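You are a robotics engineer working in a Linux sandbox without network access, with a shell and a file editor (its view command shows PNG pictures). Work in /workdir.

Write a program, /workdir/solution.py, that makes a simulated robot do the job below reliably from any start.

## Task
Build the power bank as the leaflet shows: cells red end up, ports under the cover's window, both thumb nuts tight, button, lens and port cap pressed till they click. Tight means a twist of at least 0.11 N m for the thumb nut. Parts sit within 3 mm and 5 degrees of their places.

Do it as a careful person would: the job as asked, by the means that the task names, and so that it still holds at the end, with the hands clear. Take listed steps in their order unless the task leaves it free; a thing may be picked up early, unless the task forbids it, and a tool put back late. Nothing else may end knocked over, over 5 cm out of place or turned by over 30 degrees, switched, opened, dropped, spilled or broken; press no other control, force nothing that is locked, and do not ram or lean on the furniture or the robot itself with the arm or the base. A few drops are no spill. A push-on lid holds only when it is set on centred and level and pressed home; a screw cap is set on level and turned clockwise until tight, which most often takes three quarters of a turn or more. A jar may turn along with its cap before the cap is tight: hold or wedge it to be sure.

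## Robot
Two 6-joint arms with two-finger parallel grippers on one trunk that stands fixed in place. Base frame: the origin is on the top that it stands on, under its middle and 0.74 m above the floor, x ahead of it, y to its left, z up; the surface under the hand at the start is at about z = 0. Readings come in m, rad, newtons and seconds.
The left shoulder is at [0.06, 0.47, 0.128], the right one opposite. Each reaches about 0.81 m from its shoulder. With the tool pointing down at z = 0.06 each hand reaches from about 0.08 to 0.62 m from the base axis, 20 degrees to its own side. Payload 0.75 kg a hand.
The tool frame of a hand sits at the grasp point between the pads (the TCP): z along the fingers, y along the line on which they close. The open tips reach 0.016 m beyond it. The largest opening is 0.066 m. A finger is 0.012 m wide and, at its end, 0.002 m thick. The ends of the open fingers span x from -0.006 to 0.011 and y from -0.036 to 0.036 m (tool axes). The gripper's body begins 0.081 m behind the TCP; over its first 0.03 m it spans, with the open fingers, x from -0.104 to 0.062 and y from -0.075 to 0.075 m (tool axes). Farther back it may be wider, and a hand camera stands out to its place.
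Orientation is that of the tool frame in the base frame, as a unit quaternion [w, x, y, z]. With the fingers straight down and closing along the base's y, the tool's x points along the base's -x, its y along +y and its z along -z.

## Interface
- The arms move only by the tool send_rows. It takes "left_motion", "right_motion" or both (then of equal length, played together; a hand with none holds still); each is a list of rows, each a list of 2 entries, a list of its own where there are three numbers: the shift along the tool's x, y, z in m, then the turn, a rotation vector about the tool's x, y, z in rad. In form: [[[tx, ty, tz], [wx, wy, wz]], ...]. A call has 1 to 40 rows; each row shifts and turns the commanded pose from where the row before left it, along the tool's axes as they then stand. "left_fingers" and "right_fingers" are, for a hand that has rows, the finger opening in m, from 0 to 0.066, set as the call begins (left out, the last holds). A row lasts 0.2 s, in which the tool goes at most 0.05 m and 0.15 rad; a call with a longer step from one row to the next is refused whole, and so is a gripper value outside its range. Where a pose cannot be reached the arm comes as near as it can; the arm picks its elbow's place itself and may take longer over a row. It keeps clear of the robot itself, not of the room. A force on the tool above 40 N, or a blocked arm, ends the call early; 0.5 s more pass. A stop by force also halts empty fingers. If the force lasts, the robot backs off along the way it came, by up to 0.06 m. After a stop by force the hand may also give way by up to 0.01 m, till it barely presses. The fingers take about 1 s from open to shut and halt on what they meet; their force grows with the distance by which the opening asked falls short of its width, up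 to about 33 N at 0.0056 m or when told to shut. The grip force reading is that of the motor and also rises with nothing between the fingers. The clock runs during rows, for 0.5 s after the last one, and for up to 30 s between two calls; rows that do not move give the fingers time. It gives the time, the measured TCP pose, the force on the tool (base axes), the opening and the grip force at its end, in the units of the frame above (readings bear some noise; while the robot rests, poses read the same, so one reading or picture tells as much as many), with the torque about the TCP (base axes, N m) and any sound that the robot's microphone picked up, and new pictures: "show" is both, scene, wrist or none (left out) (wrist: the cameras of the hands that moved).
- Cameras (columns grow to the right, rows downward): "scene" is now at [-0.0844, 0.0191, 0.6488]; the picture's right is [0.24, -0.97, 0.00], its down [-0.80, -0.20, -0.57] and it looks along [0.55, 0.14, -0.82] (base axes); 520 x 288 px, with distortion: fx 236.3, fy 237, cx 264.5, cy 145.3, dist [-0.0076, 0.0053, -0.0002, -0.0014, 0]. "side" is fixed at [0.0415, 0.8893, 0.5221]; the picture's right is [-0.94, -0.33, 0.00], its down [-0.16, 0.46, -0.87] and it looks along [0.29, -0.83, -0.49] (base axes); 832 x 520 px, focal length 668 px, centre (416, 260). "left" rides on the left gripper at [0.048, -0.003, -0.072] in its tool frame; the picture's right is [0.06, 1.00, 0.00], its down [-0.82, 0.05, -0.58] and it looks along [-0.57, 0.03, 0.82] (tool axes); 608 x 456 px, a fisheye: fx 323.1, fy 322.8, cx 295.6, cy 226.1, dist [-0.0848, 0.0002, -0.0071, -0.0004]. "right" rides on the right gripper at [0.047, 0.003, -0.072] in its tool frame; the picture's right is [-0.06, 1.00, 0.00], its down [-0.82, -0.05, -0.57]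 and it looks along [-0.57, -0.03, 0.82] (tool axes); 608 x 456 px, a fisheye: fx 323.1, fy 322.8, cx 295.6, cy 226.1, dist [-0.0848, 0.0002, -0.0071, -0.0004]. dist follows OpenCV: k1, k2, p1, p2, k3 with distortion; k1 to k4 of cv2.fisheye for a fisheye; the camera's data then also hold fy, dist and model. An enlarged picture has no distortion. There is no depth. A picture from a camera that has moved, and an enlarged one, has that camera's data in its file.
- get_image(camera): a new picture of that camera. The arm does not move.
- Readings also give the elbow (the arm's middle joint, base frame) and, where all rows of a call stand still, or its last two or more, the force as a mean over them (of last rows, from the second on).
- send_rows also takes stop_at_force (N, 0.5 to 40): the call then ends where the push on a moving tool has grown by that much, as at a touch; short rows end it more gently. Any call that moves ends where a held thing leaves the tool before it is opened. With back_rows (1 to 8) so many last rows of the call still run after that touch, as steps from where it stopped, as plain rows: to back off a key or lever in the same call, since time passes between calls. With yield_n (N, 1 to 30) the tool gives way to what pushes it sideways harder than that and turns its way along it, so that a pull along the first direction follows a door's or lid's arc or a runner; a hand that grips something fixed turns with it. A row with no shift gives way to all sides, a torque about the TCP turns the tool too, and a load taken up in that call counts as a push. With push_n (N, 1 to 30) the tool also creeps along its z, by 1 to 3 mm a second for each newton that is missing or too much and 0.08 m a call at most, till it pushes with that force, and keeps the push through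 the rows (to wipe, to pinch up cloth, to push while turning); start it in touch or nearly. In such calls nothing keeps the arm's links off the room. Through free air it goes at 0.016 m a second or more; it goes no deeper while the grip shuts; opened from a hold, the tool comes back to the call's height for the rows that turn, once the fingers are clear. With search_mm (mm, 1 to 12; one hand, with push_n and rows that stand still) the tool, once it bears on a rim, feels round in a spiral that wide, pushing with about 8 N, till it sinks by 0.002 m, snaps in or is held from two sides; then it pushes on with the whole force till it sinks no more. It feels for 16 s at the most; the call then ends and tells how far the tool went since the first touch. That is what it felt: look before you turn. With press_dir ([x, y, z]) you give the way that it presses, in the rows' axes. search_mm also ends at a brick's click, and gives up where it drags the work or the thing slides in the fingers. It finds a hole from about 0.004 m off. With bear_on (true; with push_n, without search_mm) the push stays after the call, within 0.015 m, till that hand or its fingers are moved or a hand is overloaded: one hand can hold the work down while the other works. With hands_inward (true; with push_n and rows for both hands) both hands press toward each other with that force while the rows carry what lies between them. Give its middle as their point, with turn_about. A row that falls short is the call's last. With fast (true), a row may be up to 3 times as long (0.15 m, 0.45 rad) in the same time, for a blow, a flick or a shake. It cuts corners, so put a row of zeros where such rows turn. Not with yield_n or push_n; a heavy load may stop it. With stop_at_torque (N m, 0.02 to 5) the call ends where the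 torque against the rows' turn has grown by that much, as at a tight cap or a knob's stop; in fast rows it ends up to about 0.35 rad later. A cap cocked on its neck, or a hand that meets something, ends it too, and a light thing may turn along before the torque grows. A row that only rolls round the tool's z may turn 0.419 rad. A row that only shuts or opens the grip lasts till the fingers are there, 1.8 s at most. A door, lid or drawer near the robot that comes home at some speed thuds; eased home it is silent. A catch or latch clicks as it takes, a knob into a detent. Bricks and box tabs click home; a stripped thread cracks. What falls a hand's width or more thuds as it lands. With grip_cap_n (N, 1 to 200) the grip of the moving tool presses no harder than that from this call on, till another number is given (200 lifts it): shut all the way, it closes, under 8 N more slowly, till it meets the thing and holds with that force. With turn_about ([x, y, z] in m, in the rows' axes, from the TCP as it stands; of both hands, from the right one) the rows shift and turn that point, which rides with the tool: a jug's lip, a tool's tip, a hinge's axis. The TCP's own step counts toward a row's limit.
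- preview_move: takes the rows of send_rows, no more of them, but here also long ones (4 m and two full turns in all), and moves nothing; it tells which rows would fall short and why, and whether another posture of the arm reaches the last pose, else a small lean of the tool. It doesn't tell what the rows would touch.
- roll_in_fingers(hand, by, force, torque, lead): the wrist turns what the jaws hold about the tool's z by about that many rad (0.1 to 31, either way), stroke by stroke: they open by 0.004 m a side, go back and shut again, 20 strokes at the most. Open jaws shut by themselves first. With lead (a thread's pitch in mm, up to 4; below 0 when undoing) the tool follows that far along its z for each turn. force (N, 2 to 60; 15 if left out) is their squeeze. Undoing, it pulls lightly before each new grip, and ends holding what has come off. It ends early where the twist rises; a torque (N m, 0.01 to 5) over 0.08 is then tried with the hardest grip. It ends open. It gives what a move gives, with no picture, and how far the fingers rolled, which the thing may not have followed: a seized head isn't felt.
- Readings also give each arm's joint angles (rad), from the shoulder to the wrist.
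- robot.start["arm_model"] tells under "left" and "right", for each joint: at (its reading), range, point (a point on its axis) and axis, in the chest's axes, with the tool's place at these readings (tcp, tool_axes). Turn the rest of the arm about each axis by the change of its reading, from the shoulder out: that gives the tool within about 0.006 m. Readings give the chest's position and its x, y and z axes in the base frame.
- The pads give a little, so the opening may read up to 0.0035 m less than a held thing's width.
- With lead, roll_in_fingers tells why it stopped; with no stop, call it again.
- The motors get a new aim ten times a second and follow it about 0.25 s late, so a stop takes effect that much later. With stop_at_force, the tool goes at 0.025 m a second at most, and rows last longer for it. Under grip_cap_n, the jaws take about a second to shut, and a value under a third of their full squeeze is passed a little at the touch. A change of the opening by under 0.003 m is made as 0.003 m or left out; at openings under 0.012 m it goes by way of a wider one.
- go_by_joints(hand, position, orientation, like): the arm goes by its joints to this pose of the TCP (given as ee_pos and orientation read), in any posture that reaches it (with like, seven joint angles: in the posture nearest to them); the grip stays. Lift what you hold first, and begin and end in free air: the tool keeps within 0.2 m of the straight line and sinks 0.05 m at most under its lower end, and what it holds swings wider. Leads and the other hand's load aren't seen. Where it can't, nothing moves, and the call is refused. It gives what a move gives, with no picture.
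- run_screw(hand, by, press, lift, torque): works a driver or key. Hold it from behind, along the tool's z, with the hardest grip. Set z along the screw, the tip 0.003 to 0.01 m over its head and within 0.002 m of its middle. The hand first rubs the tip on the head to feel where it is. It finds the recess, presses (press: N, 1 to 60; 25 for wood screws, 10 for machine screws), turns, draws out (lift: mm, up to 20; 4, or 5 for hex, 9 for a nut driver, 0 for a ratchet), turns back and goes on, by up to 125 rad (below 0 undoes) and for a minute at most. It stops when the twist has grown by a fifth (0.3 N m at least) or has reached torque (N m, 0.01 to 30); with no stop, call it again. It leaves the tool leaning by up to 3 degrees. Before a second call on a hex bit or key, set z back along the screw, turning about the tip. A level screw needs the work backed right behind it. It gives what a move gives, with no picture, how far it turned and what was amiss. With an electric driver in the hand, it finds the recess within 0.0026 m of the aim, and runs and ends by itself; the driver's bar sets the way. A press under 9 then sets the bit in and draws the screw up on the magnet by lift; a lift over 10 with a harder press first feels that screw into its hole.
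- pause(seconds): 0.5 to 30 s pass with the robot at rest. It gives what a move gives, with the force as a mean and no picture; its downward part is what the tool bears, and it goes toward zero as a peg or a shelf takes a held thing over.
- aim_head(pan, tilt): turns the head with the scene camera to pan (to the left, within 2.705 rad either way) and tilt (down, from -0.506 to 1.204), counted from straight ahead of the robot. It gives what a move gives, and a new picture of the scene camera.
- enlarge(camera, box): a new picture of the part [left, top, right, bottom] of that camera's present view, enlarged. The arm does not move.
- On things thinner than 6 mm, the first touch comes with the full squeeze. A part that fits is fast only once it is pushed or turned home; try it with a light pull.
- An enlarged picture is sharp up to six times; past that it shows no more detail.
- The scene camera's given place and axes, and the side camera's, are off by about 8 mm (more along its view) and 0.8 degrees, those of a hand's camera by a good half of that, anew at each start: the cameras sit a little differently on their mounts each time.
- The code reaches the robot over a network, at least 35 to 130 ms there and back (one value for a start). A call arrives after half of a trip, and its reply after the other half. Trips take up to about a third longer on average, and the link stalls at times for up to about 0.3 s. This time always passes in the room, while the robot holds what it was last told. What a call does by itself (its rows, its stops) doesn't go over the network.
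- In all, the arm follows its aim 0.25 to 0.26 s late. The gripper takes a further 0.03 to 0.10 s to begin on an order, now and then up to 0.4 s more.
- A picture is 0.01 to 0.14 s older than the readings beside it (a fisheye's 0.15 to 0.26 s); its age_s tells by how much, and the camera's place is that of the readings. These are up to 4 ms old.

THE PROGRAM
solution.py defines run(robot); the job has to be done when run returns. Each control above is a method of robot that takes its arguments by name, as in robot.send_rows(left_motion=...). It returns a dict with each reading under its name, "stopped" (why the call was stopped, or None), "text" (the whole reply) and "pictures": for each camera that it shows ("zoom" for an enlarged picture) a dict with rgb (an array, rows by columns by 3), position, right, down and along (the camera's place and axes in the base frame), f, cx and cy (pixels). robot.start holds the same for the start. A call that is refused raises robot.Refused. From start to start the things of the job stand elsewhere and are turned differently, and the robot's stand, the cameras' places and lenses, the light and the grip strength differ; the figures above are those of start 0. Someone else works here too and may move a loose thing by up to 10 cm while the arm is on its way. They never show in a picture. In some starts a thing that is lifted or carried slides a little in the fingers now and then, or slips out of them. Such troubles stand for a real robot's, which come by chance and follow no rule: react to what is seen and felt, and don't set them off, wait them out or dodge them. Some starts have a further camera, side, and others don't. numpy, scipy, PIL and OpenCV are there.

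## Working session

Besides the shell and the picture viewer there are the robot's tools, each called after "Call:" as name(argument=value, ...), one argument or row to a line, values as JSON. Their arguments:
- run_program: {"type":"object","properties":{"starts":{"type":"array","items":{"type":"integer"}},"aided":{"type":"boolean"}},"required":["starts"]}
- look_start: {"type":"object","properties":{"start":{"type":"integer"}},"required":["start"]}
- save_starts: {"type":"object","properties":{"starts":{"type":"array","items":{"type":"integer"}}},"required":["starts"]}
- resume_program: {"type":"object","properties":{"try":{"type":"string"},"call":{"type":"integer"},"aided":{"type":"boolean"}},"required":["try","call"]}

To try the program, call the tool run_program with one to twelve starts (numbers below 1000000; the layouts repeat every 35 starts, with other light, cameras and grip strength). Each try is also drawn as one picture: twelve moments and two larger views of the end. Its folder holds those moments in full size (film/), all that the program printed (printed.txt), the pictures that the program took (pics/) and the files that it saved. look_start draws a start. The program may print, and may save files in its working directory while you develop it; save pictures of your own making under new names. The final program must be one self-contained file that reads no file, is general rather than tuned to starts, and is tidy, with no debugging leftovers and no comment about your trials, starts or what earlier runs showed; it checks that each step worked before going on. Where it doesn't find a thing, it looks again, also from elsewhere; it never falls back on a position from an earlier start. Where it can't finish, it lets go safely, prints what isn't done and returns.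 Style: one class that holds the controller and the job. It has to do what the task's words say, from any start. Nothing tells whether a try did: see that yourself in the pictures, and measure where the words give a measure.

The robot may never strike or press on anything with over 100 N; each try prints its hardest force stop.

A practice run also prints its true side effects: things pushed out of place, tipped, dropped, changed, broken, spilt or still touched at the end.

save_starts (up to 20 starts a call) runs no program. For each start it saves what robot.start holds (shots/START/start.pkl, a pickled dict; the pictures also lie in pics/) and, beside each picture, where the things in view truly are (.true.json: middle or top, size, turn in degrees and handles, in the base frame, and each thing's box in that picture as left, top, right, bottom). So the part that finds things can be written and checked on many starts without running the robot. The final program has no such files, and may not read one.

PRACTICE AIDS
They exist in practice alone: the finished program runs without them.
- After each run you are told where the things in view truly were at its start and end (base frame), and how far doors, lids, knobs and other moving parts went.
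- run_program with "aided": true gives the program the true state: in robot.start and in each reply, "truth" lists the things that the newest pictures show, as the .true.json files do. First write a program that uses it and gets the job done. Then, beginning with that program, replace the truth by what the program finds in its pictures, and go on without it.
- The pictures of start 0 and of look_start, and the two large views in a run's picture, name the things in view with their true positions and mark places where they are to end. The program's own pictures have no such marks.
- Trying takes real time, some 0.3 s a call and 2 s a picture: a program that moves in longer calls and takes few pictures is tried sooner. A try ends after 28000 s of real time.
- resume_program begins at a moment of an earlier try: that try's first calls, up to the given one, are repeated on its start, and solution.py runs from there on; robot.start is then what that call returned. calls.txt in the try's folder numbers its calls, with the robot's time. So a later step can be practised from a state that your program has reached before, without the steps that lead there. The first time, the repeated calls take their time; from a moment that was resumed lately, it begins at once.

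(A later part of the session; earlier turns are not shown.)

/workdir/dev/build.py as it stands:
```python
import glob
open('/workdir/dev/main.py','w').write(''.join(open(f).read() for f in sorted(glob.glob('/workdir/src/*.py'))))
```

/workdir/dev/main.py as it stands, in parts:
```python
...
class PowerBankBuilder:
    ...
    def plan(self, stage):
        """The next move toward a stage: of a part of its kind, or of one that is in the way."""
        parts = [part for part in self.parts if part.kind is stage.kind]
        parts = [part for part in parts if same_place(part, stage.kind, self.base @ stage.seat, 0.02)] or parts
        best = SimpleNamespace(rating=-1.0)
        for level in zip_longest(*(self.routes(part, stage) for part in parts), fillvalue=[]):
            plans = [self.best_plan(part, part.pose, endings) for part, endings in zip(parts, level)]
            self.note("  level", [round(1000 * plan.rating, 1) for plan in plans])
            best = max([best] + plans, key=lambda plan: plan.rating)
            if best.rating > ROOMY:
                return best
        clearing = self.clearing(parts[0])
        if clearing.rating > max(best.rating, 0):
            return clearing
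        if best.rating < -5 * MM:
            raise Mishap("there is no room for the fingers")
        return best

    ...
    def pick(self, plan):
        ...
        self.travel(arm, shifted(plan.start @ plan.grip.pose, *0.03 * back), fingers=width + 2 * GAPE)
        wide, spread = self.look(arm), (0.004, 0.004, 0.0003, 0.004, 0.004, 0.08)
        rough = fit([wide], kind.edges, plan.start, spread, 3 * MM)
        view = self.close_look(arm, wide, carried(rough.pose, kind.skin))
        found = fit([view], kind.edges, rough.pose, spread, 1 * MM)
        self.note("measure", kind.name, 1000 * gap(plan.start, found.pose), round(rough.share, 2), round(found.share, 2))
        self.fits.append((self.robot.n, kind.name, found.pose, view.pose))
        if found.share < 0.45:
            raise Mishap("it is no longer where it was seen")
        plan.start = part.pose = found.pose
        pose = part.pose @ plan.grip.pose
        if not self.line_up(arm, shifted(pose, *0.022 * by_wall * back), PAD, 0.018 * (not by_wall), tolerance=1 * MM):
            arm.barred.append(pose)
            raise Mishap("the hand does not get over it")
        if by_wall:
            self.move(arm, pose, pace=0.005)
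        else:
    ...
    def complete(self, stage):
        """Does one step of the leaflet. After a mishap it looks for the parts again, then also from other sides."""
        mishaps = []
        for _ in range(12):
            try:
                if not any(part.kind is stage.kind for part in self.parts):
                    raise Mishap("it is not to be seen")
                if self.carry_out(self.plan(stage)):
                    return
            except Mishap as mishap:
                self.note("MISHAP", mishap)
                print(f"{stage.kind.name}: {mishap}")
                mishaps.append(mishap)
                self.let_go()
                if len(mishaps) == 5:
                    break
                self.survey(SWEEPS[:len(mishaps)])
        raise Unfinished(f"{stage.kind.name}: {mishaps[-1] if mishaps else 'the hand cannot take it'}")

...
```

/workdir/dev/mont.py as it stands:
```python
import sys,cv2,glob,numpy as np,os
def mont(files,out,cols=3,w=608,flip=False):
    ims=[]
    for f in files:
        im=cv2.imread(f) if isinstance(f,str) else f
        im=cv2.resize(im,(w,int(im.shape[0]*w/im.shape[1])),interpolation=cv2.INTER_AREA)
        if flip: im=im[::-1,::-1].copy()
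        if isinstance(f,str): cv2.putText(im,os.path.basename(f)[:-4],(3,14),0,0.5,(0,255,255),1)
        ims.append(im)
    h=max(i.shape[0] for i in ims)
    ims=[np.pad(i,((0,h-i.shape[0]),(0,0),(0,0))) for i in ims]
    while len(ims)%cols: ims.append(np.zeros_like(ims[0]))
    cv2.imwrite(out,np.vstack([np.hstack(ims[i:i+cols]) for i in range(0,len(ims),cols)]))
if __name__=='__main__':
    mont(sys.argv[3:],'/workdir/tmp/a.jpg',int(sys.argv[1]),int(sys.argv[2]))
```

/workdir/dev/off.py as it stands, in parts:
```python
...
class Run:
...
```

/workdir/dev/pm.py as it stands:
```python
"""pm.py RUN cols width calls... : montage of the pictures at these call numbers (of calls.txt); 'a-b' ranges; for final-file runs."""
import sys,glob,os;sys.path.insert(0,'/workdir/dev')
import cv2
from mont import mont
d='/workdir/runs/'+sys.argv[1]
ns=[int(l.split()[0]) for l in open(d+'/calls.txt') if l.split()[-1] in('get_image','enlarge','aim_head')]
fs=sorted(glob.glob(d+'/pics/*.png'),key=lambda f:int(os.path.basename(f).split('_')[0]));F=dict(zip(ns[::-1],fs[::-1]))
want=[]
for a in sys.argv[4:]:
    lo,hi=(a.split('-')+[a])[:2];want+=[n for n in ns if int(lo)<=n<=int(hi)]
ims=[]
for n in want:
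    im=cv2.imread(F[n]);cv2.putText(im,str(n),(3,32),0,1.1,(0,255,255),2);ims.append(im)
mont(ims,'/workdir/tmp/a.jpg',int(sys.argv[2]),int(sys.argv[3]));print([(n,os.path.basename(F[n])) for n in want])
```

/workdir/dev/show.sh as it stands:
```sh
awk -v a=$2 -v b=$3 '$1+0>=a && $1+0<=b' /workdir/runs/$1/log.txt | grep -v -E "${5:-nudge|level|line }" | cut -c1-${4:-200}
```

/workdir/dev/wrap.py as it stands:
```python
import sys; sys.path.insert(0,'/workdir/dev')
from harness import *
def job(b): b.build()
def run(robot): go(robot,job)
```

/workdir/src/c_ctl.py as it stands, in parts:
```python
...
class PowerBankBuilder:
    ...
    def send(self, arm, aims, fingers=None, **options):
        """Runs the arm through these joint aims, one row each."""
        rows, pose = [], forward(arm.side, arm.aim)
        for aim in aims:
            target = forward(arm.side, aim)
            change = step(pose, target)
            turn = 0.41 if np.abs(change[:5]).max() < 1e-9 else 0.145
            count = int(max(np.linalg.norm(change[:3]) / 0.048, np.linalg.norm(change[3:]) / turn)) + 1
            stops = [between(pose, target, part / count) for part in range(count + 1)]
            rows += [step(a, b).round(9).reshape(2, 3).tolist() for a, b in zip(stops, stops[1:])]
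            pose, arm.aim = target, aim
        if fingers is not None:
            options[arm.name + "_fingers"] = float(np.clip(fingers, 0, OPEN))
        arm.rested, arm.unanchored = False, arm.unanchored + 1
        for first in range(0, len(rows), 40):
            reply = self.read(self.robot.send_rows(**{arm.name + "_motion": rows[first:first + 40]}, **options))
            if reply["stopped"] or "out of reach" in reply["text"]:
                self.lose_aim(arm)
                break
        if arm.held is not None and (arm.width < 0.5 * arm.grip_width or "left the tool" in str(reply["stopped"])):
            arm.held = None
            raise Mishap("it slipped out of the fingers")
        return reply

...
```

View /workdir/runs/055_start7025/film.png

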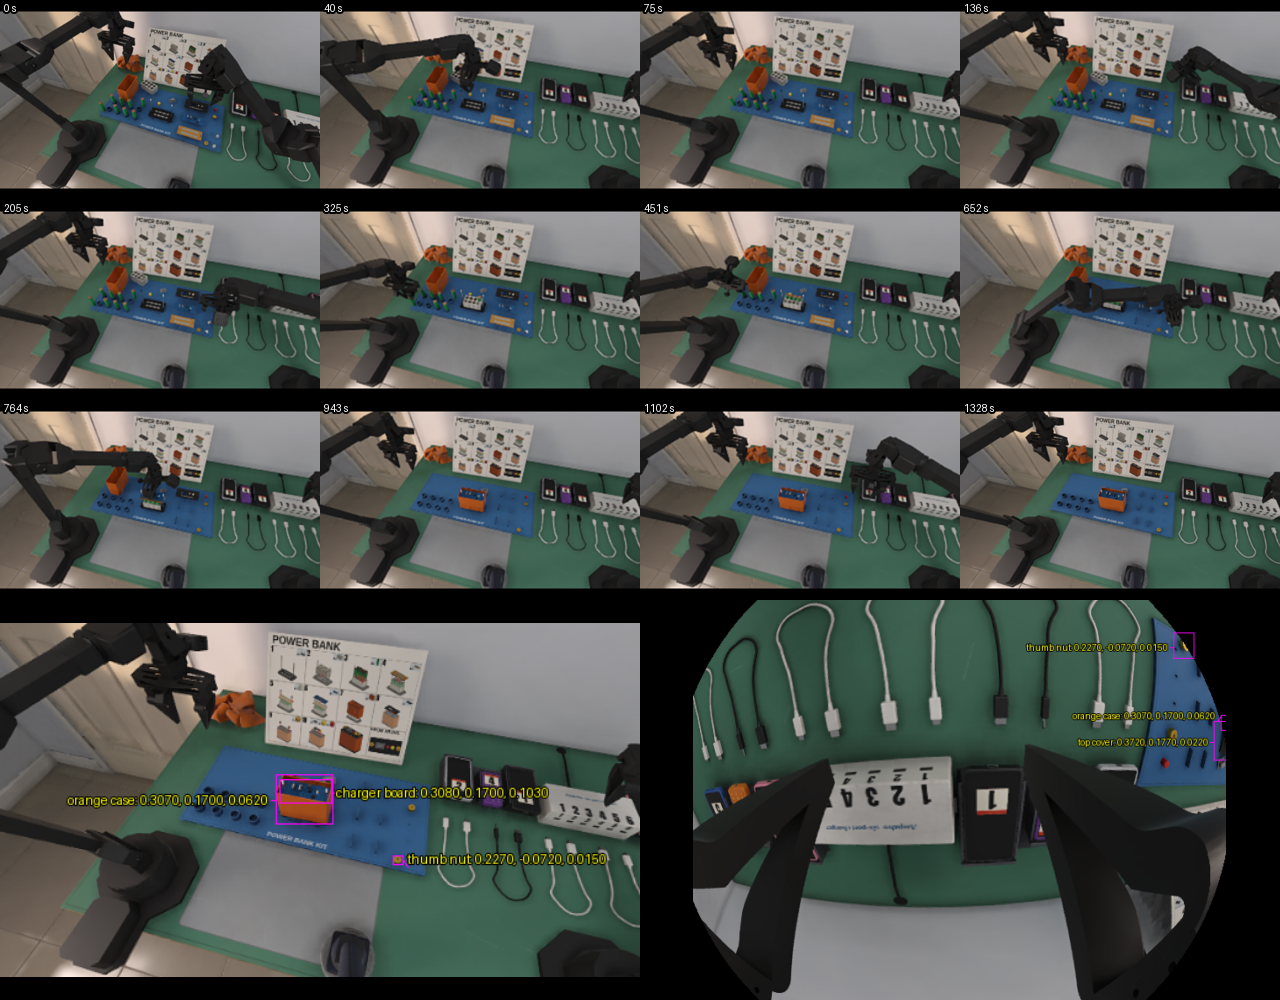

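View /workdir/runs/055_start7028/film.png

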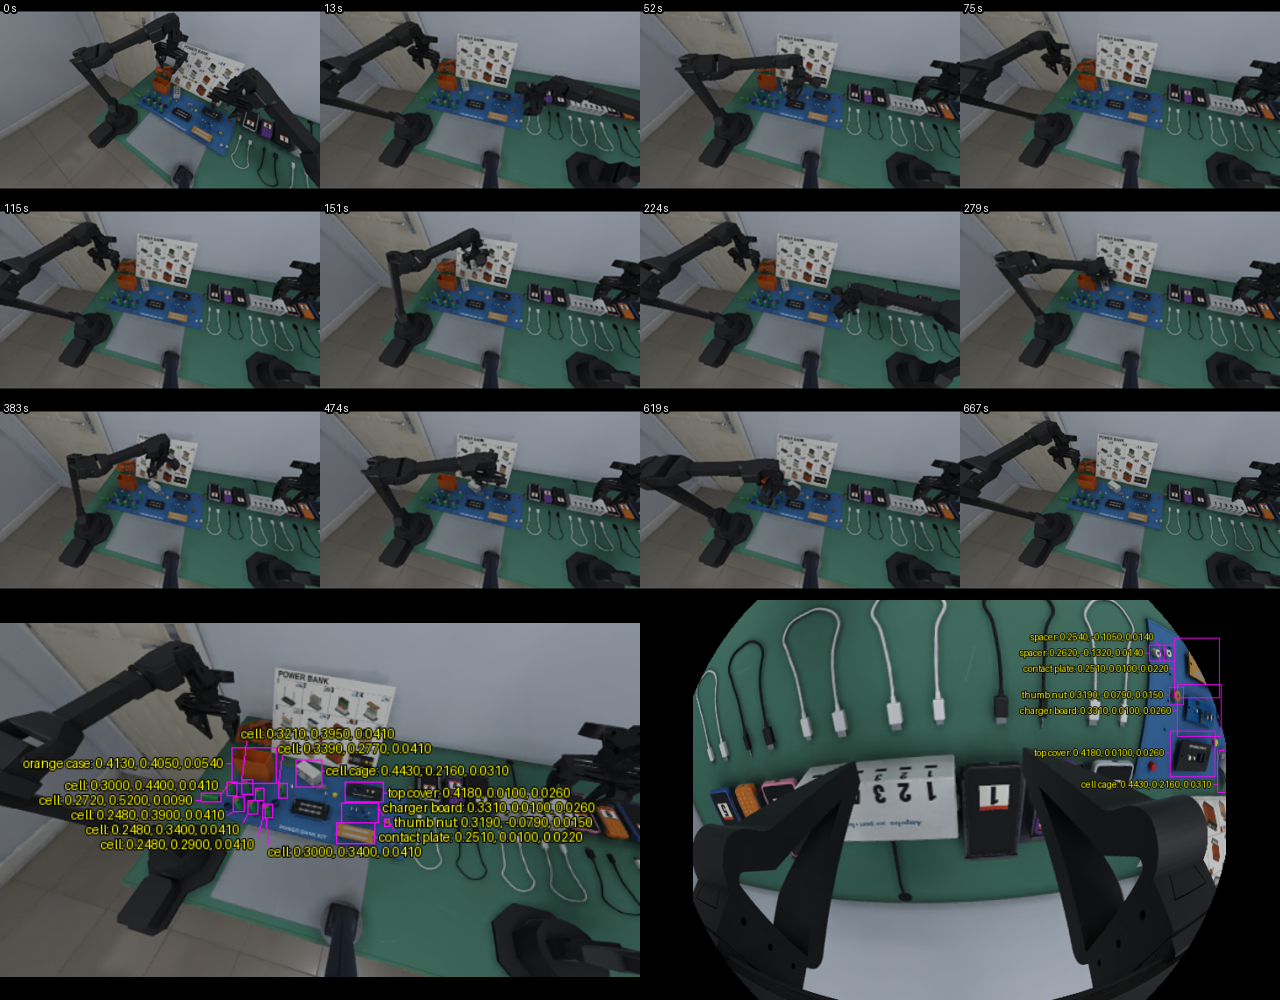

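View /workdir/runs/055_start7029/film.png

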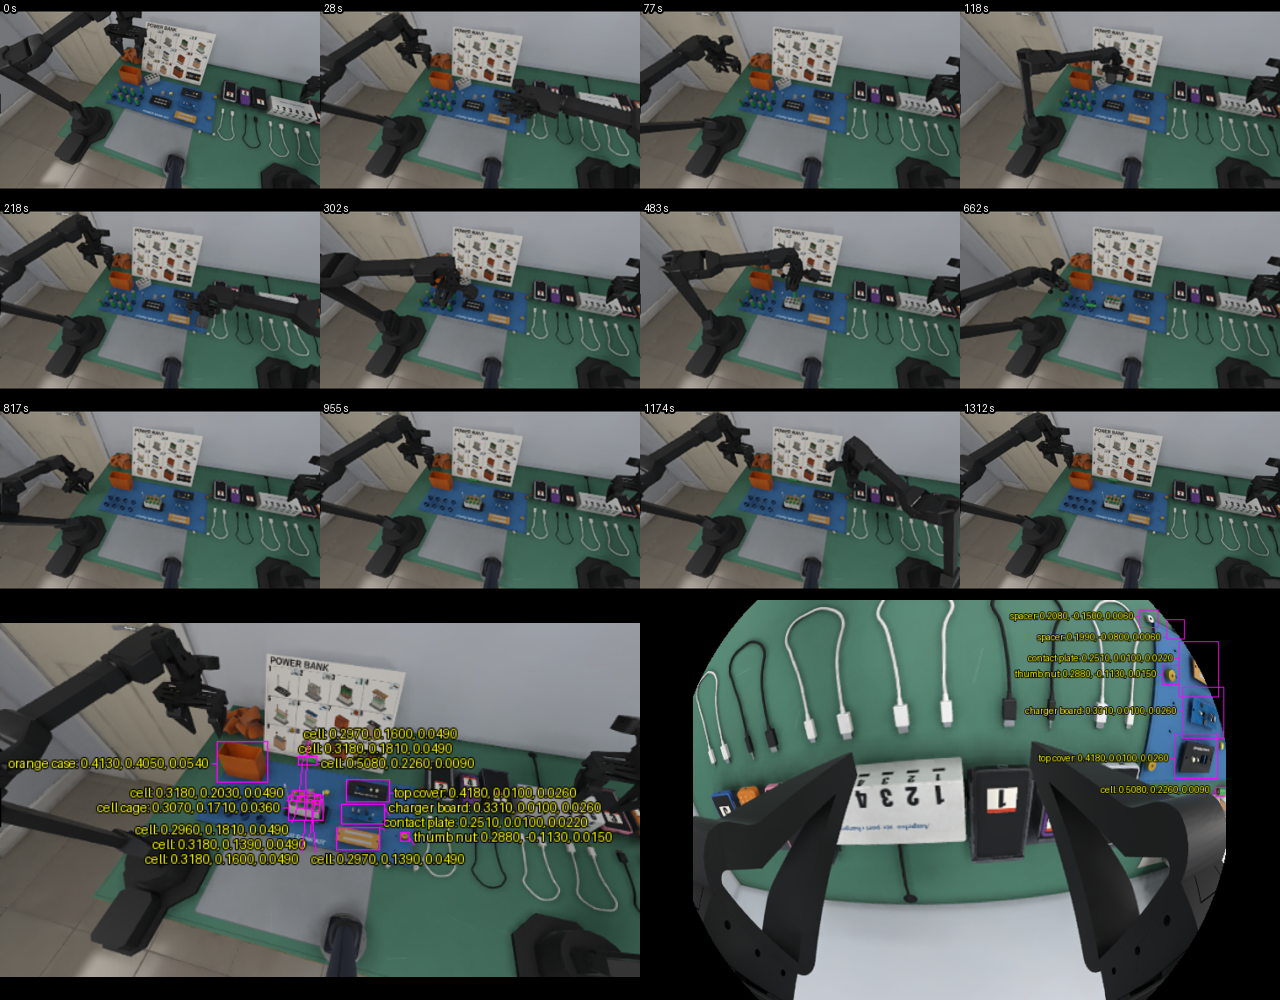

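View /workdir/runs/055_start123457/film.png

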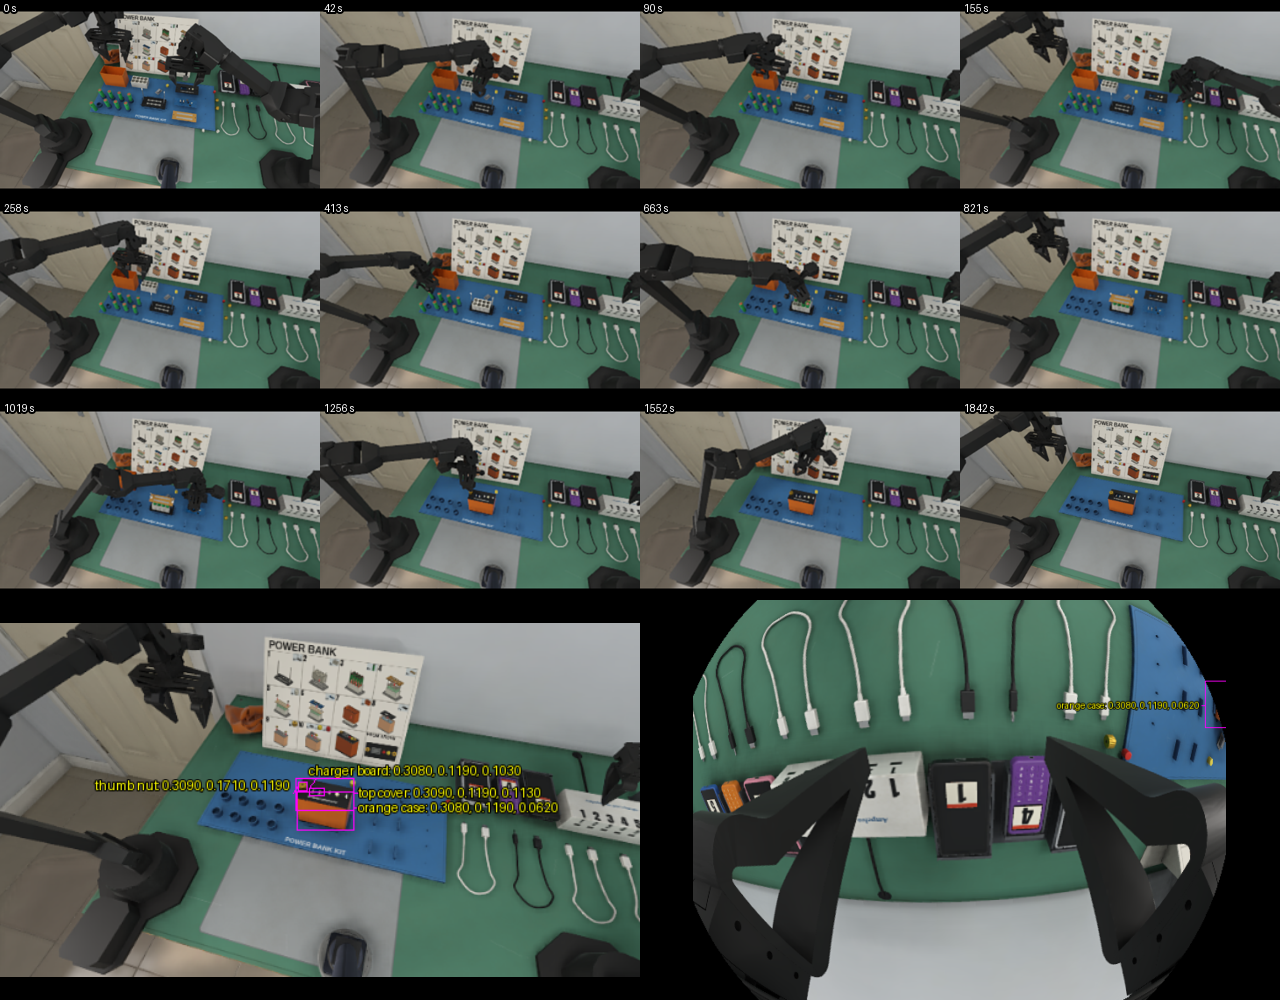

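View /workdir/tmp/b.jpg

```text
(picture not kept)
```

```bash
cd /workdir; for d in runs/03[7-9]_* runs/04[0-6]_* runs/05[1-5]_*; do m=$(grep -h -E "MISHAP|JAM|: it |: the |: there " $d/printed.txt | grep -v -E "^(cage|cell|plate|spacer|board|case|cover|thumb nut|button|lens|port cap): .*" | head -0); a=$(grep -E "MISHAP|JAM" $d/printed.txt | sed 's/stage //; s/MISHAP//; s/it slipped out of the fingers/SLIP/; s/it is no longer where it was seen/MOVED/; s/there is no room for the fingers/NOROOM/; s/it is not to be seen/UNSEEN/' | tr '\n' ';' | cut -c1-170); [ -z "$a" ] && a=$(grep -v -E "built|^fitted" $d/printed.txt | sed 's/it slipped out of the fingers/SLIP/; s/it is no longer where it was seen/MOVED/; s/there is no room for the fingers/NOROOM/; s/it is not to be seen/UNSEEN/' | tr '\n' ';' | cut -c1-150); ok=$(grep -c "is built" $d/printed.txt); [ -n "$a" ] && echo "$(basename $d) ok=$ok $a"; done; ls -d runs/03[7-9]_* runs/04[0-6]_* runs/05[1-5]_* | wc -l
```

```text
037_start37 ok=1 519 11 JAM;
037_start38 ok=1 228 2  SLIP;976 17 JAM;1075 19 JAM;1090 19 JAM;1106 19 JAM;1120 19 JAM;1132 19 JAM;
037_start39 ok=1 265 3 JAM;606 13 JAM;621 13 JAM;636 13 JAM;651 13 JAM;666 13 JAM;681 13 JAM;683 13  it does not go in;746 13  the fingers did not close on it;
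037_start40 ok=1 520 13  MOVED;846 16 JAM;866 16 JAM;1019 17 JAM;1035 17 JAM;1045 17 JAM;1057 17 JAM;1069 17 JAM;1079 17 JAM;1081 17  it does not go in;1200 18 JAM;
037_start41 ok=0 530 11  the fingers did not close on it;593 11  the fingers did not close on it;700 11  the fingers did not close on it;807 11  the fingers did not close on it;938 11  th
037_start43 ok=0 1020 19  NOROOM;1057 19  NOROOM;1139 19  NOROOM;1221 19  NOROOM;1303 19  NOROOM;
038_start40 ok=0 1469 19 JAM;1496 19 JAM;1523 19 JAM;1544 19 JAM;1571 19 JAM;1598 19 JAM;
039_start44 ok=1 329 5 JAM;
039_start46 ok=1 332 5 JAM;895 18  UNSEEN;
039_start47 ok=1 601 13  MOVED;1030 17  the hand does not get over it;
039_start48 ok=0 312 4 JAM;327 4 JAM;343 4 JAM;357 4 JAM;369 4 JAM;386 4 JAM;388 4  it does not go in;615 8  NOROOM;655 8  NOROOM;738 8  NOROOM;820 8  NOROOM;904 8  NOROOM;
039_start52 ok=0 339 5 JAM;437 8  the hand does not get over it;502 8  the hand does not get over it;610 8  the hand does not get over it;718 8  the hand does not get over it;827 8  the h
039_start53 ok=1 251 1 JAM;573 11 JAM;702 15  MOVED;
040_start0 ok=0 (0.3, 0.3, 0.2) 0 mean [ 0.21 13.14  7.69  0.2   0.56 -2.23] sd [1.83 2.59 3.05 0.91 1.63 2.56];(0.3, 0.3, 0.2) 1 mean [-0.47 14.14  4.68  0.89  1.4  
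043_start0 ok=0 0.006 75 -18.8(-28.9)  -3.8( -8.3)  10.0( -0.5) -20.0(-23.8)  -3.8( -6.3)  11.2(  1.6);0.006 90 -15.0(-20.0)   1.2( -5.2)  16.2(  2.8) -13.8(-14.3)   
044_start57 ok=1 318 4 JAM;655 15  MOVED;748 15 JAM;
044_start59 ok=1 549 13  SLIP;
044_start61 ok=1 557 11 JAM;571 11 JAM;
044_start69 ok=1 679 15  MOVED;
044_start83 ok=1 673 13 JAM;
044_start87 ok=1 489 8  SLIP;
045_start45 ok=1 297 4 JAM;312 4 JAM;324 4 JAM;
045_start50 ok=0 824 17  NOROOM;861 17  NOROOM;945 17  NOROOM;1028 17  NOROOM;1111 17  NOROOM;
045_start58 ok=1 198 1  SLIP;
045_start60 ok=1 919 19  MOVED;
045_start70 ok=1 531 11 JAM;
045_start71 ok=1 679 16  UNSEEN;
046_start62 ok=0 335 5 JAM;525 11 JAM;902 17  UNSEEN;1005 17  the hand does not get over it;1192 17  the hand does not get over it;1379 17  the hand does not get over it;1562 17  the fing
046_start63 ok=0 526 11  MOVED;642 13  it has shifted in the fingers;683 13  UNSEEN;766 13  UNSEEN;849 13  UNSEEN;932 13  UNSEEN;
046_start64 ok=0 864 17  NOROOM;909 17  NOROOM;992 17  NOROOM;1076 17  NOROOM;1158 17  NOROOM;
046_start65 ok=1 884 17  MOVED;
051_start72 ok=1 362 6 JAM;751 16 JAM;
051_start73 ok=1 166 0  MOVED;414 6 JAM;
051_start74 ok=1 302 4 JAM;433 8 JAM;
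051_start75 ok=1 335 5 JAM;
051_start76 ok=1 669 15 JAM;
051_start98 ok=1 184 0  SLIP;323 3  SLIP;
051_start99 ok=1 509 11 JAM;522 11 JAM;536 11 JAM;550 11 JAM;879 17  SLIP;
053_start100 ok=1 876 17  MOVED;
053_start102 ok=1 251 2 JAM;293 3 JAM;
053_start103 ok=1 864 17  MOVED;
053_start104 ok=1 669 15  MOVED;
053_start105 ok=1 403 8  SLIP;
053_start78 ok=1 306 4 JAM;320 4 JAM;450 8  SLIP;1101 19  MOVED;
053_start79 ok=1 278 3 JAM;447 8 JAM;
053_start80 ok=1 242 2 JAM;
053_start81 ok=1 391 7 JAM;994 19  the fingers did not close on it;
054_start122 ok=1 cage: SLIP;
054_start82 ok=1 cell: SLIP;lens: MOVED;
054_start88 ok=1 cage: SLIP;spacer: MOVED;
055_start123457 ok=0 thumb nut: NOROOM;thumb nut: NOROOM;thumb nut: NOROOM;thumb nut: NOROOM;thumb nut: NOROOM;Stopped: thumb nut: NOROOM. Not fitted: thumb nut, button, l
055_start500001 ok=1 thumb nut: MOVED;
055_start7024 ok=0 cover: the fingers did not close on it;cover: UNSEEN;cover: UNSEEN;cover: UNSEEN;cover: UNSEEN;Stopped: cover: UNSEEN. Not fitted: cover, thumb nut, t
055_start7025 ok=0 cover: SLIP;cover: NOROOM;cover: NOROOM;cover: NOROOM;cover: NOROOM;Stopped: cover: NOROOM. Not fitted: cover, thumb nut, thumb nut, button, lens, por
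055_start7028 ok=0 cage: SLIP;cage: UNSEEN;cage: UNSEEN;cage: UNSEEN;cage: UNSEEN;Stopped: cage: UNSEEN. Not fitted: cage, cell, cell, cell, cell, cell, cell, cell, cell
055_start7029 ok=0 cell: SLIP;cell: SLIP;cell: NOROOM;cell: NOROOM;cell: NOROOM;cell: NOROOM;Stopped: cell: NOROOM. Not fitted: cell, plate, spacer, spacer, board, case,
055_start876543 ok=1 port cap: MOVED;
87
```

```bash
cd /workdir; cp solution.py dev/final_055.py
python3 dev/build.py; cp dev/wrap.py solution.py
```

```text
(no output)
```

Call:
run_program(
  starts=[7024,7025,7028,7029,123457],
)

```text
start 7024: the program ran to its end; ended at 1744 s after 1104 calls; force stops 0; side effects: none; picture: runs/056_start7024/film.png
truly, at the start (base frame, m): cell cage middle [0.438, 0.358, 0.028], turned 69.0 degrees; cell middle [0.218, 0.534, 0.041], turned 138.0 degrees; cell middle [0.248, 0.49, 0.041], turned -90.0 degrees; cell middle [0.248, 0.44, 0.041], turned -90.0 degrees; cell middle [0.248, 0.39, 0.041], turned -90.0 degrees; cell middle [0.3, 0.54, 0.041], turned -90.0 degrees; cell middle [0.3, 0.49, 0.041], turned -90.0 degrees; cell middle [0.3, 0.44, 0.041], turned -90.0 degrees; cell middle [0.33, 0.395, 0.041], turned 142.0 degrees; contact plate middle [0.251, 0.11, 0.022], turned -90.0 degrees; spacer middle [0.325, 0.032, 0.014], turned 36.0 degrees; spacer middle [0.32, -0.023, 0.014], turned -133.0 degrees; charger board middle [0.331, 0.11, 0.026], turned -90.0 degrees; orange case middle [0.413, 0.505, 0.054], turned -90.0 degrees; top cover middle [0.418, 0.11, 0.026], turned -90.0 degrees; thumb nut middle [0.272, -0.049, 0.008], turned 15.0 degrees
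truly, at the end (base frame, m): cell cage middle [0.307, 0.27, 0.036], turned 89.0 degrees; cell middle [0.318, 0.259, 0.048], turned 32.0 degrees; cell middle [0.298, 0.302, 0.048], turned -41.0 degrees; cell middle [0.318, 0.238, 0.048], turned 162.0 degrees; cell middle [0.318, 0.281, 0.048], turned -152.0 degrees; cell middle [0.297, 0.281, 0.048], turned -133.0 degrees; cell middle [0.297, 0.26, 0.048], turned -124.0 degrees; cell middle [0.297, 0.239, 0.048], turned -114.0 degrees; cell middle [0.319, 0.302, 0.048], turned 101.0 degrees; contact plate middle [0.308, 0.27, 0.083], turned -91.0 degrees; spacer middle [0.307, 0.218, 0.091], turned 8.0 degrees; spacer middle [0.309, 0.322, 0.091], turned -177.0 degrees; charger board middle [0.307, 0.27, 0.103], turned -91.0 degrees; orange case middle [0.308, 0.27, 0.062], turned 89.0 degrees; top cover middle [0.308, 0.271, 0.113], turned -91.0 degrees; thumb nut middle [0.307, 0.218, 0.119], turned 34.0 degrees
The power bank is built.
fitted 20 cpu 66.9 clock 1744 calls 1104

start 7025: the program ran to its end; ended at 2120 s after 1336 calls; force stops 0; side effects: none; picture: runs/056_start7025/film.png
truly, at the start (base frame, m): cell cage middle [0.457, 0.296, 0.028], turned 69.0 degrees; cell middle [0.238, 0.467, 0.041], turned -166.0 degrees; cell middle [0.248, 0.39, 0.041], turned -90.0 degrees; cell middle [0.248, 0.34, 0.041], turned -90.0 degrees; cell middle [0.248, 0.29, 0.041], turned -90.0 degrees; cell middle [0.3, 0.44, 0.041], turned -90.0 degrees; cell middle [0.3, 0.39, 0.041], turned -90.0 degrees; cell middle [0.3, 0.34, 0.041], turned -90.0 degrees; cell middle [0.331, 0.28, 0.041], turned 69.0 degrees; contact plate middle [0.251, 0.01, 0.022], turned -90.0 degrees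; spacer middle [0.28, -0.118, 0.014], turned 4.0 degrees; spacer middle [0.227, -0.109, 0.014], turned 138.0 degrees; charger board middle [0.331, 0.01, 0.026], turned -90.0 degrees; orange case middle [0.388, 0.39, 0.054], turned 179.0 degrees; top cover middle [0.418, 0.01, 0.026], turned -90.0 degrees; thumb nut middle [0.227, -0.072, 0.015], turned -154.0 degrees
truly, at the end (base frame, m): cell cage middle [0.308, 0.169, 0.036], turned 89.0 degrees; cell middle [0.319, 0.201, 0.048], turned 128.0 degrees; cell middle [0.318, 0.137, 0.048], turned -179.0 degrees; cell middle [0.318, 0.179, 0.048], turned -146.0 degrees; cell middle [0.298, 0.201, 0.048], turned 142.0 degrees; cell middle [0.297, 0.138, 0.048], turned -110.0 degrees; cell middle [0.297, 0.159, 0.048], turned -134.0 degrees; cell middle [0.297, 0.18, 0.048], turned -41.0 degrees; cell middle [0.318, 0.158, 0.048], turned 15.0 degrees; contact plate middle [0.308, 0.169, 0.083], turned -91.0 degrees; spacer middle [0.309, 0.221, 0.091], turned 156.0 degrees; spacer middle [0.307, 0.117, 0.091], turned 156.0 degrees; charger board middle [0.308, 0.169, 0.103], turned -91.0 degrees; orange case middle [0.308, 0.169, 0.062], turned 89.0 degrees; top cover middle [0.308, 0.169, 0.113], turned -91.0 degrees; thumb nut middle [0.309, 0.221, 0.119], turned -136.0 degrees
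197 stage 1 MISHAP it slipped out of the fingers
cell: it slipped out of the fingers
499 stage 8 MISHAP it slipped out of the fingers
cell: it slipped out of the fingers
589 stage 8 MISHAP it slipped out of the fingers
cell: it slipped out of the fingers
685 stage 8 MISHAP it slipped out of the fingers
cell: it slipped out of the fingers
880 stage 11 JAM
The power bank is built.
fitted 20 cpu 108.4 clock 2120 calls 1336

start 7028: the program ran to its end; ended at 1783 s after 1078 calls; force stops 0; side effects: none; picture: runs/056_start7028/film.png
truly, at the start (base frame, m): cell cage middle [0.446, 0.289, 0.028], turned -151.0 degrees; cell middle [0.272, 0.52, 0.009], turned 0.0 degrees; cell middle [0.248, 0.39, 0.041], turned -90.0 degrees; cell middle [0.248, 0.34, 0.041], turned -90.0 degrees; cell middle [0.248, 0.29, 0.041], turned -90.0 degrees; cell middle [0.3, 0.44, 0.041], turned -90.0 degrees; cell middle [0.321, 0.395, 0.041], turned -140.0 degrees; cell middle [0.3, 0.34, 0.041], turned -90.0 degrees; cell middle [0.339, 0.277, 0.041], turned -34.0 degrees; contact plate middle [0.251, 0.01, 0.022], turned -90.0 degrees; spacer middle [0.254, -0.105, 0.014], turned 82.0 degrees; spacer middle [0.262, -0.132, 0.014], turned 56.0 degrees; charger board middle [0.331, 0.01, 0.026], turned -90.0 degrees; orange case middle [0.413, 0.405, 0.054], turned -90.0 degrees; top cover middle [0.418, 0.01, 0.026], turned -90.0 degrees; thumb nut middle [0.319, -0.079, 0.015], turned 73.0 degrees
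truly, at the end (base frame, m): cell cage middle [0.308, 0.17, 0.036], turned 89.0 degrees; cell middle [0.298, 0.201, 0.048], turned -177.0 degrees; cell middle [0.318, 0.138, 0.048], turned 174.0 degrees; cell middle [0.319, 0.18, 0.048], turned -147.0 degrees; cell middle [0.319, 0.159, 0.048], turned -147.0 degrees; cell middle [0.297, 0.138, 0.048], turned -120.0 degrees; cell middle [0.297, 0.16, 0.048], turned -170.0 degrees; cell middle [0.319, 0.201, 0.048], turned -119.0 degrees; cell middle [0.298, 0.18, 0.048], turned -35.0 degrees; contact plate middle [0.308, 0.169, 0.083], turned -91.0 degrees; spacer middle [0.309, 0.222, 0.091], turned -128.0 degrees; spacer middle [0.307, 0.083, 0.014], turned 6.0 degrees; charger board middle [0.308, 0.169, 0.098], turned -91.0 degrees; orange case middle [0.308, 0.17, 0.062], turned -91.0 degrees; top cover middle [0.308, 0.17, 0.113], turned -91.0 degrees; thumb nut middle [0.309, 0.221, 0.119], turned -44.0 degrees
376 stage 6 JAM
418 stage 7 JAM
578 stage 11 JAM
592 stage 11 JAM
604 stage 11 JAM
619 stage 11 JAM
The power bank is built.
fitted 20 cpu 59.3 clock 1783 calls 1078

start 7029: the program ran to its end; ended at 1796 s after 1103 calls; force stops 0; side effects: none; picture: runs/056_start7029/film.png
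truly, at the start (base frame, m): cell cage middle [0.448, 0.276, 0.028], turned 137.0 degrees; cell middle [0.237, 0.459, 0.041], turned 169.0 degrees; cell middle [0.248, 0.39, 0.041], turned -90.0 degrees; cell middle [0.248, 0.34, 0.041], turned -90.0 degrees; cell middle [0.248, 0.29, 0.041], turned -90.0 degrees; cell middle [0.3, 0.44, 0.041], turned -90.0 degrees; cell middle [0.3, 0.39, 0.041], turned -90.0 degrees; cell middle [0.3, 0.34, 0.041], turned -90.0 degrees; cell middle [0.336, 0.297, 0.041], turned 28.0 degrees; contact plate middle [0.251, 0.01, 0.022], turned -90.0 degrees; spacer middle [0.208, -0.15, 0.006], turned -158.0 degrees; spacer middle [0.199, -0.08, 0.006], turned 17.0 degrees; charger board middle [0.331, 0.01, 0.026], turned -90.0 degrees; orange case middle [0.413, 0.405, 0.054], turned -90.0 degrees; top cover middle [0.418, 0.01, 0.026], turned -90.0 degrees; thumb nut middle [0.288, -0.113, 0.015], turned 73.0 degrees
truly, at the end (base frame, m): cell cage middle [0.307, 0.171, 0.036], turned -91.0 degrees; cell middle [0.318, 0.202, 0.048], turned 116.0 degrees; cell middle [0.296, 0.139, 0.048], turned -86.0 degrees; cell middle [0.297, 0.161, 0.048], turned -102.0 degrees; cell middle [0.318, 0.139, 0.048], turned -169.0 degrees; cell middle [0.318, 0.16, 0.048], turned -169.0 degrees; cell middle [0.296, 0.181, 0.048], turned -18.0 degrees; cell middle [0.296, 0.203, 0.048], turned -5.0 degrees; cell middle [0.318, 0.181, 0.048], turned -33.0 degrees; contact plate middle [0.307, 0.171, 0.083], turned -91.0 degrees; spacer middle [0.306, 0.119, 0.091], turned -146.0 degrees; spacer middle [0.308, 0.223, 0.091], turned -27.0 degrees; charger board middle [0.307, 0.17, 0.103], turned -91.0 degrees; orange case middle [0.307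, 0.171, 0.062], turned -91.0 degrees; top cover middle [0.308, 0.171, 0.113], turned -91.0 degrees; thumb nut middle [0.308, 0.223, 0.119], turned 5.0 degrees
The power bank is built.
fitted 20 cpu 134.7 clock 1796 calls 1103

start 123457: the program ran to its end; ended at 1906 s after 1121 calls; force stops 1, the hardest at 40 N; side effects: none; picture: runs/056_start123457/film.png
truly, at the start (base frame, m): cell cage middle [0.418, 0.22, 0.028], turned -90.0 degrees; cell middle [0.222, 0.4, 0.041], turned -124.0 degrees; cell middle [0.248, 0.34, 0.041], turned -90.0 degrees; cell middle [0.248, 0.29, 0.041], turned -90.0 degrees; cell middle [0.248, 0.24, 0.041], turned -90.0 degrees; cell middle [0.3, 0.39, 0.041], turned -90.0 degrees; cell middle [0.3, 0.34, 0.041], turned -90.0 degrees; cell middle [0.3, 0.29, 0.041], turned -90.0 degrees; cell middle [0.3, 0.24, 0.041], turned -90.0 degrees; contact plate middle [0.251, -0.04, 0.022], turned -90.0 degrees; spacer middle [0.208, -0.201, 0.006], turned 111.0 degrees; spacer middle [0.201, -0.134, 0.006], turned 88.0 degrees; charger board middle [0.331, -0.04, 0.026], turned -90.0 degrees; orange case middle [0.413, 0.355, 0.054], turned -90.0 degrees; top cover middle [0.418, -0.04, 0.026], turned -90.0 degrees; thumb nut middle [0.334, -0.202, 0.009], turned 179.0 degrees
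truly, at the end (base frame, m): cell cage middle [0.308, 0.119, 0.036], turned -91.0 degrees; cell middle [0.319, 0.13, 0.048], turned 168.0 degrees; cell middle [0.318, 0.109, 0.048], turned -148.0 degrees; cell middle [0.318, 0.087, 0.048], turned -170.0 degrees; cell middle [0.298, 0.109, 0.048], turned -80.0 degrees; cell middle [0.319, 0.151, 0.048], turned -129.0 degrees; cell middle [0.297, 0.088, 0.048], turned -86.0 degrees; cell middle [0.298, 0.13, 0.048], turned -88.0 degrees; cell middle [0.298, 0.15, 0.048], turned 13.0 degrees; contact plate middle [0.308, 0.119, 0.083], turned -91.0 degrees; spacer middle [0.309, 0.171, 0.091], turned -10.0 degrees; spacer middle [0.307, 0.067, 0.091], turned 37.0 degrees; charger board middle [0.308, 0.119, 0.103], turned -91.0 degrees; orange case middle [0.308, 0.12, 0.062], turned -91.0 degrees; top cover middle [0.307, 0.119, 0.113], turned -91.0 degrees; thumb nut middle [0.307, 0.067, 0.119], turned -13.0 degrees
263 stage 3 MISHAP it slipped out of the fingers
cell: it slipped out of the fingers
The power bank is built.
fitted 20 cpu 113.5 clock 1906 calls 1121
```

```bash
cd /workdir; cp dev/final_055.py solution.py; bash dev/show.sh 056_start7028 555 680 190 "nudge|level"; cd dev; python3 - <<'E'
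from off import *
r=Run('056_start7028');print([f[:2] for f in r.fits if 555<f[0]<690])
E
```

```text
556 measure spacer [0.6  1.21 0.93 4.99 0.35 0.52] 0.9 1.0
558 line 0 [ 0.8   0.26 -0.  ] -1.6
559 at grip [0.95 0.68 1.28 0.23 3.14 0.12]
560 shut 0.0106 [0.86 0.82 1.38 0.26 3.28 0.09]
565 held spacer [ 0.33  1.19  0.56 34.61  2.67  0.32] 0.89 from plan [ 0.33  0.93  2.18 34.6   2.8   0.11]
566 stack [-0.31 -0.49 -0.07 -0.   -0.    2.41] 1.0 24
568 line 0 [ 0.7   1.14 -0.  ] 1.6
569 line 1 [-0.62  0.47  0.  ] -0.9
570 line 2 [ 1.25 -0.88  0.02] 0.3
571 line 3 [0.89 0.85 0.02] -0.3
572 line 4 [-0.21 -1.25  0.03] 0.7
573 line 5 [-1.01 -0.02 -0.01] 0.6
574 line 6 [ 1.02  0.45 -0.  ] 0.4
575 line 7 [-0.41 -0.87  0.01] 1.3
576 in [ 0.69 -1.71  0.48 -7.9  10.28  2.42] [-8.4  9.1  8.4]
577 stir [ 1.83 -3.12  0.67 -6.21  7.1   6.84] [-0.8  3.7 10.5]
578 stir [ 0.88 -4.08 -5.6   1.54 10.92 -0.2 ] [-2.3 -2.   2. ]
578 JAM
583 held spacer [ 0.01  1.53  0.78 92.32 -3.67  1.13] 0.91 from plan [  0.35   2.43   3.01 126.93  -0.62   0.05]
584 stack [ 0.87  0.57 -0.08 -0.   -0.   11.24] 1.0 24
586 line 0 [ 0.66  0.27 -0.02] 0.7
587 line 1 [ 0.67 -0.5  -0.01] 1.1
588 line 2 [0.04 0.28 0.  ] 0.7
589 in [ 0.43 -0.26  1.22 -6.39  3.08 -0.37] [-6.5  8.9 10.3]
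590 stir [ 1.17 -1.85  1.14 -5.22  3.    2.03] [-0.5  3.5 13.9]
591 stir [ 2.15 -2.71  1.29 -9.9   3.27  5.17] [ 1.3  0.2 13.3]
592 stir [ 1.12 -3.5  -5.74  2.53 11.14  2.31] [-1.9 -0.9  2.4]
592 JAM
597 held spacer [ 0.01  0.21  0.16 22.36  1.44  0.18] 0.91 from plan [  0.36   2.61   3.19 149.3    0.81   0.16]
598 stack [-0.55  1.29 -0.09 -0.   -0.    0.64] 1.0 24
600 line 0 [ 0.23  0.1  -0.01] 0.7
601 in [ 2.14 -0.37  1.37 -8.97  2.12  8.25] [-4.8  6.9 11.8]
602 stir [ 2.89 -1.59  1.41 -7.11  1.32  5.85] [-3.1  4.1 11.1]
603 stir [ 3.91 -2.69  1.45 -7.48 -1.74  4.86] [ 1.5  0.8 13.4]
604 stir [  4.71  -4.42   1.47 -14.02  -2.39   9.24] [ 0.3 -0.4 13.4]
604 JAM
609 held spacer [ 0.01  0.48  0.22 16.91 -1.96  0.08] 0.91 from plan [  0.37   3.05   3.49 166.21  -1.13   0.  ]
610 stack [ 0.76 -0.66 -0.07 -0.   -0.   10.38] 1.0 24
612 line 0 [ 1.06 -0.32 -0.  ] 1.5
613 line 1 [ 0.26  0.56 -0.02] -2.7
614 line 2 [ 0.05 -0.94  0.  ] 0.2
615 line 3 [-0.06  0.65 -0.03] -0.8
616 in [-0.56 -0.38  1.27 -6.57  1.54  3.16] [-9.4  9.5  8.7]
617 stir [ 0.08 -0.89  1.39 -6.1   5.67  2.55] [-8.7  8.   8.9]
618 stir [  1.15  -2.65   1.45 -10.92   4.29   4.5 ] [-4.5  5.7 10.6]
619 stir [  1.51  -2.95   1.31 -10.49   3.08   4.19] [-3.3  3.1 10.7]
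619 JAM
624 held spacer [ 0.1   0.41  0.22 24.96 -7.86  0.14] 0.89 from plan [  0.47   3.43   3.77 191.17  -8.94  -0.63]
625 stack [ 0.89 -0.48 -0.07 -0.   -0.   11.37] 0.96 24
627 line 0 [-0.68  0.04 -0.01] -0.8
628 line 1 [1.09 0.09 0.01] -0.4
629 line 2 [-0.19  0.13 -0.01] -0.5
630 in [  0.47  -0.26   1.6  -16.2    4.7    4.97] [-7.   7.5 13.2]
631 stir [  1.43  -1.41   1.39 -13.36   5.4    5.94] [-1.4  3.8 15. ]
632 stir [  2.22  -2.31   1.63 -15.12   1.19   5.21] [-2.9  1.9 13.3]
633 stir [ 1.28 -2.59 -7.81  1.84  9.95  1.15] [ 2.1 -4.7  3.9]
634 down [  1.96  -3.06   0.63 -10.38  -2.98   7.07] [ 3.2 -0.8  8.8] 0.0104
642 stack [ 0.69  0.93 -0.07 -0.   -0.    3.07] 1.0 48
642 inspect spacer [-2.37 -2.77  9.63 10.55 -9.02 -2.42] 0.21
646 stack [ 1.17 -0.2  -0.1   0.   -0.    0.24] 0.73 48
646 inspect spacer [0.67 0.27 7.68 0.76 6.01 2.82] 0.15
646 PLAN left board fit 5.1 alpha 0 [330.78  10.15  20.05] [309.17 169.8   96.5 ] tilts 0 0
650 measure board [ 0.93 -1.11  0.3  -8.15  6.73 13.81] 0.81 0.78
652 line 0 [0.79 0.22 0.02] 0.5
653 at grip [-0.07  1.4  -0.73 -0.67 -1.99 -2.09]
654 shut 0.0428 [ 0.32  1.66 -0.64  0.5   2.86 -2.6 ]
659 held board [  0.12   0.4    0.21   4.48   6.3  -10.86] 0.89 from plan [  0.12   0.05  -0.44   4.52   6.19 -10.9 ]
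661 line 0 [-0.05 -0.12  0.23] -1.3
662 in [ 0.06  0.52 -6.97 17.32  8.46  2.57] [-4.9  6.2 -0.3]
663 down [-0.46  0.53  0.7   1.36 -1.07 -2.02] [ 1.4 -0.7  6.6] 0.0428
669 stack [ 0.78  0.78 -0.13  0.   -0.    2.89] 1.0 48
669 inspect board [  0.95  -0.89  -2.06   5.45 -14.35  32.07] 0.4
673 stack [ 1.15  0.7  -0.17  0.01 -0.    0.72] 1.0 48
673 inspect board [ -0.22   0.31  -5.43  62.97 -17.96  -7.65] 0.67
673 PLAN left case fit 5.1 alpha 0 [412.76 404.92   8.  ] [309.15 170.7   15.83] tilts 0 0
677 measure case [ 0.24 -0.12  0.27  0.59 -0.61  1.54] 0.97 0.99
679 line 0 [ 0.06 -0.24 -0.02] -0.1
680 at grip [-0.91  0.37 -1.15 -3.71 -0.12  3.95]
[(556, 'spacer'), (565, 'spacer'), (566, 11), (583, 'spacer'), (584, 11), (597, 'spacer'), (598, 11), (609, 'spacer'), (610, 11), (624, 'spacer'), (625, 11), (642, 'spacer'), (642, 20), (646, 'spacer'), (646, 20), (650, 'board'), (659, 'board'), (669, 'board'), (669, 20), (673, 'board'), (673, 20), (677, 'case'), (686, 'case')]
```

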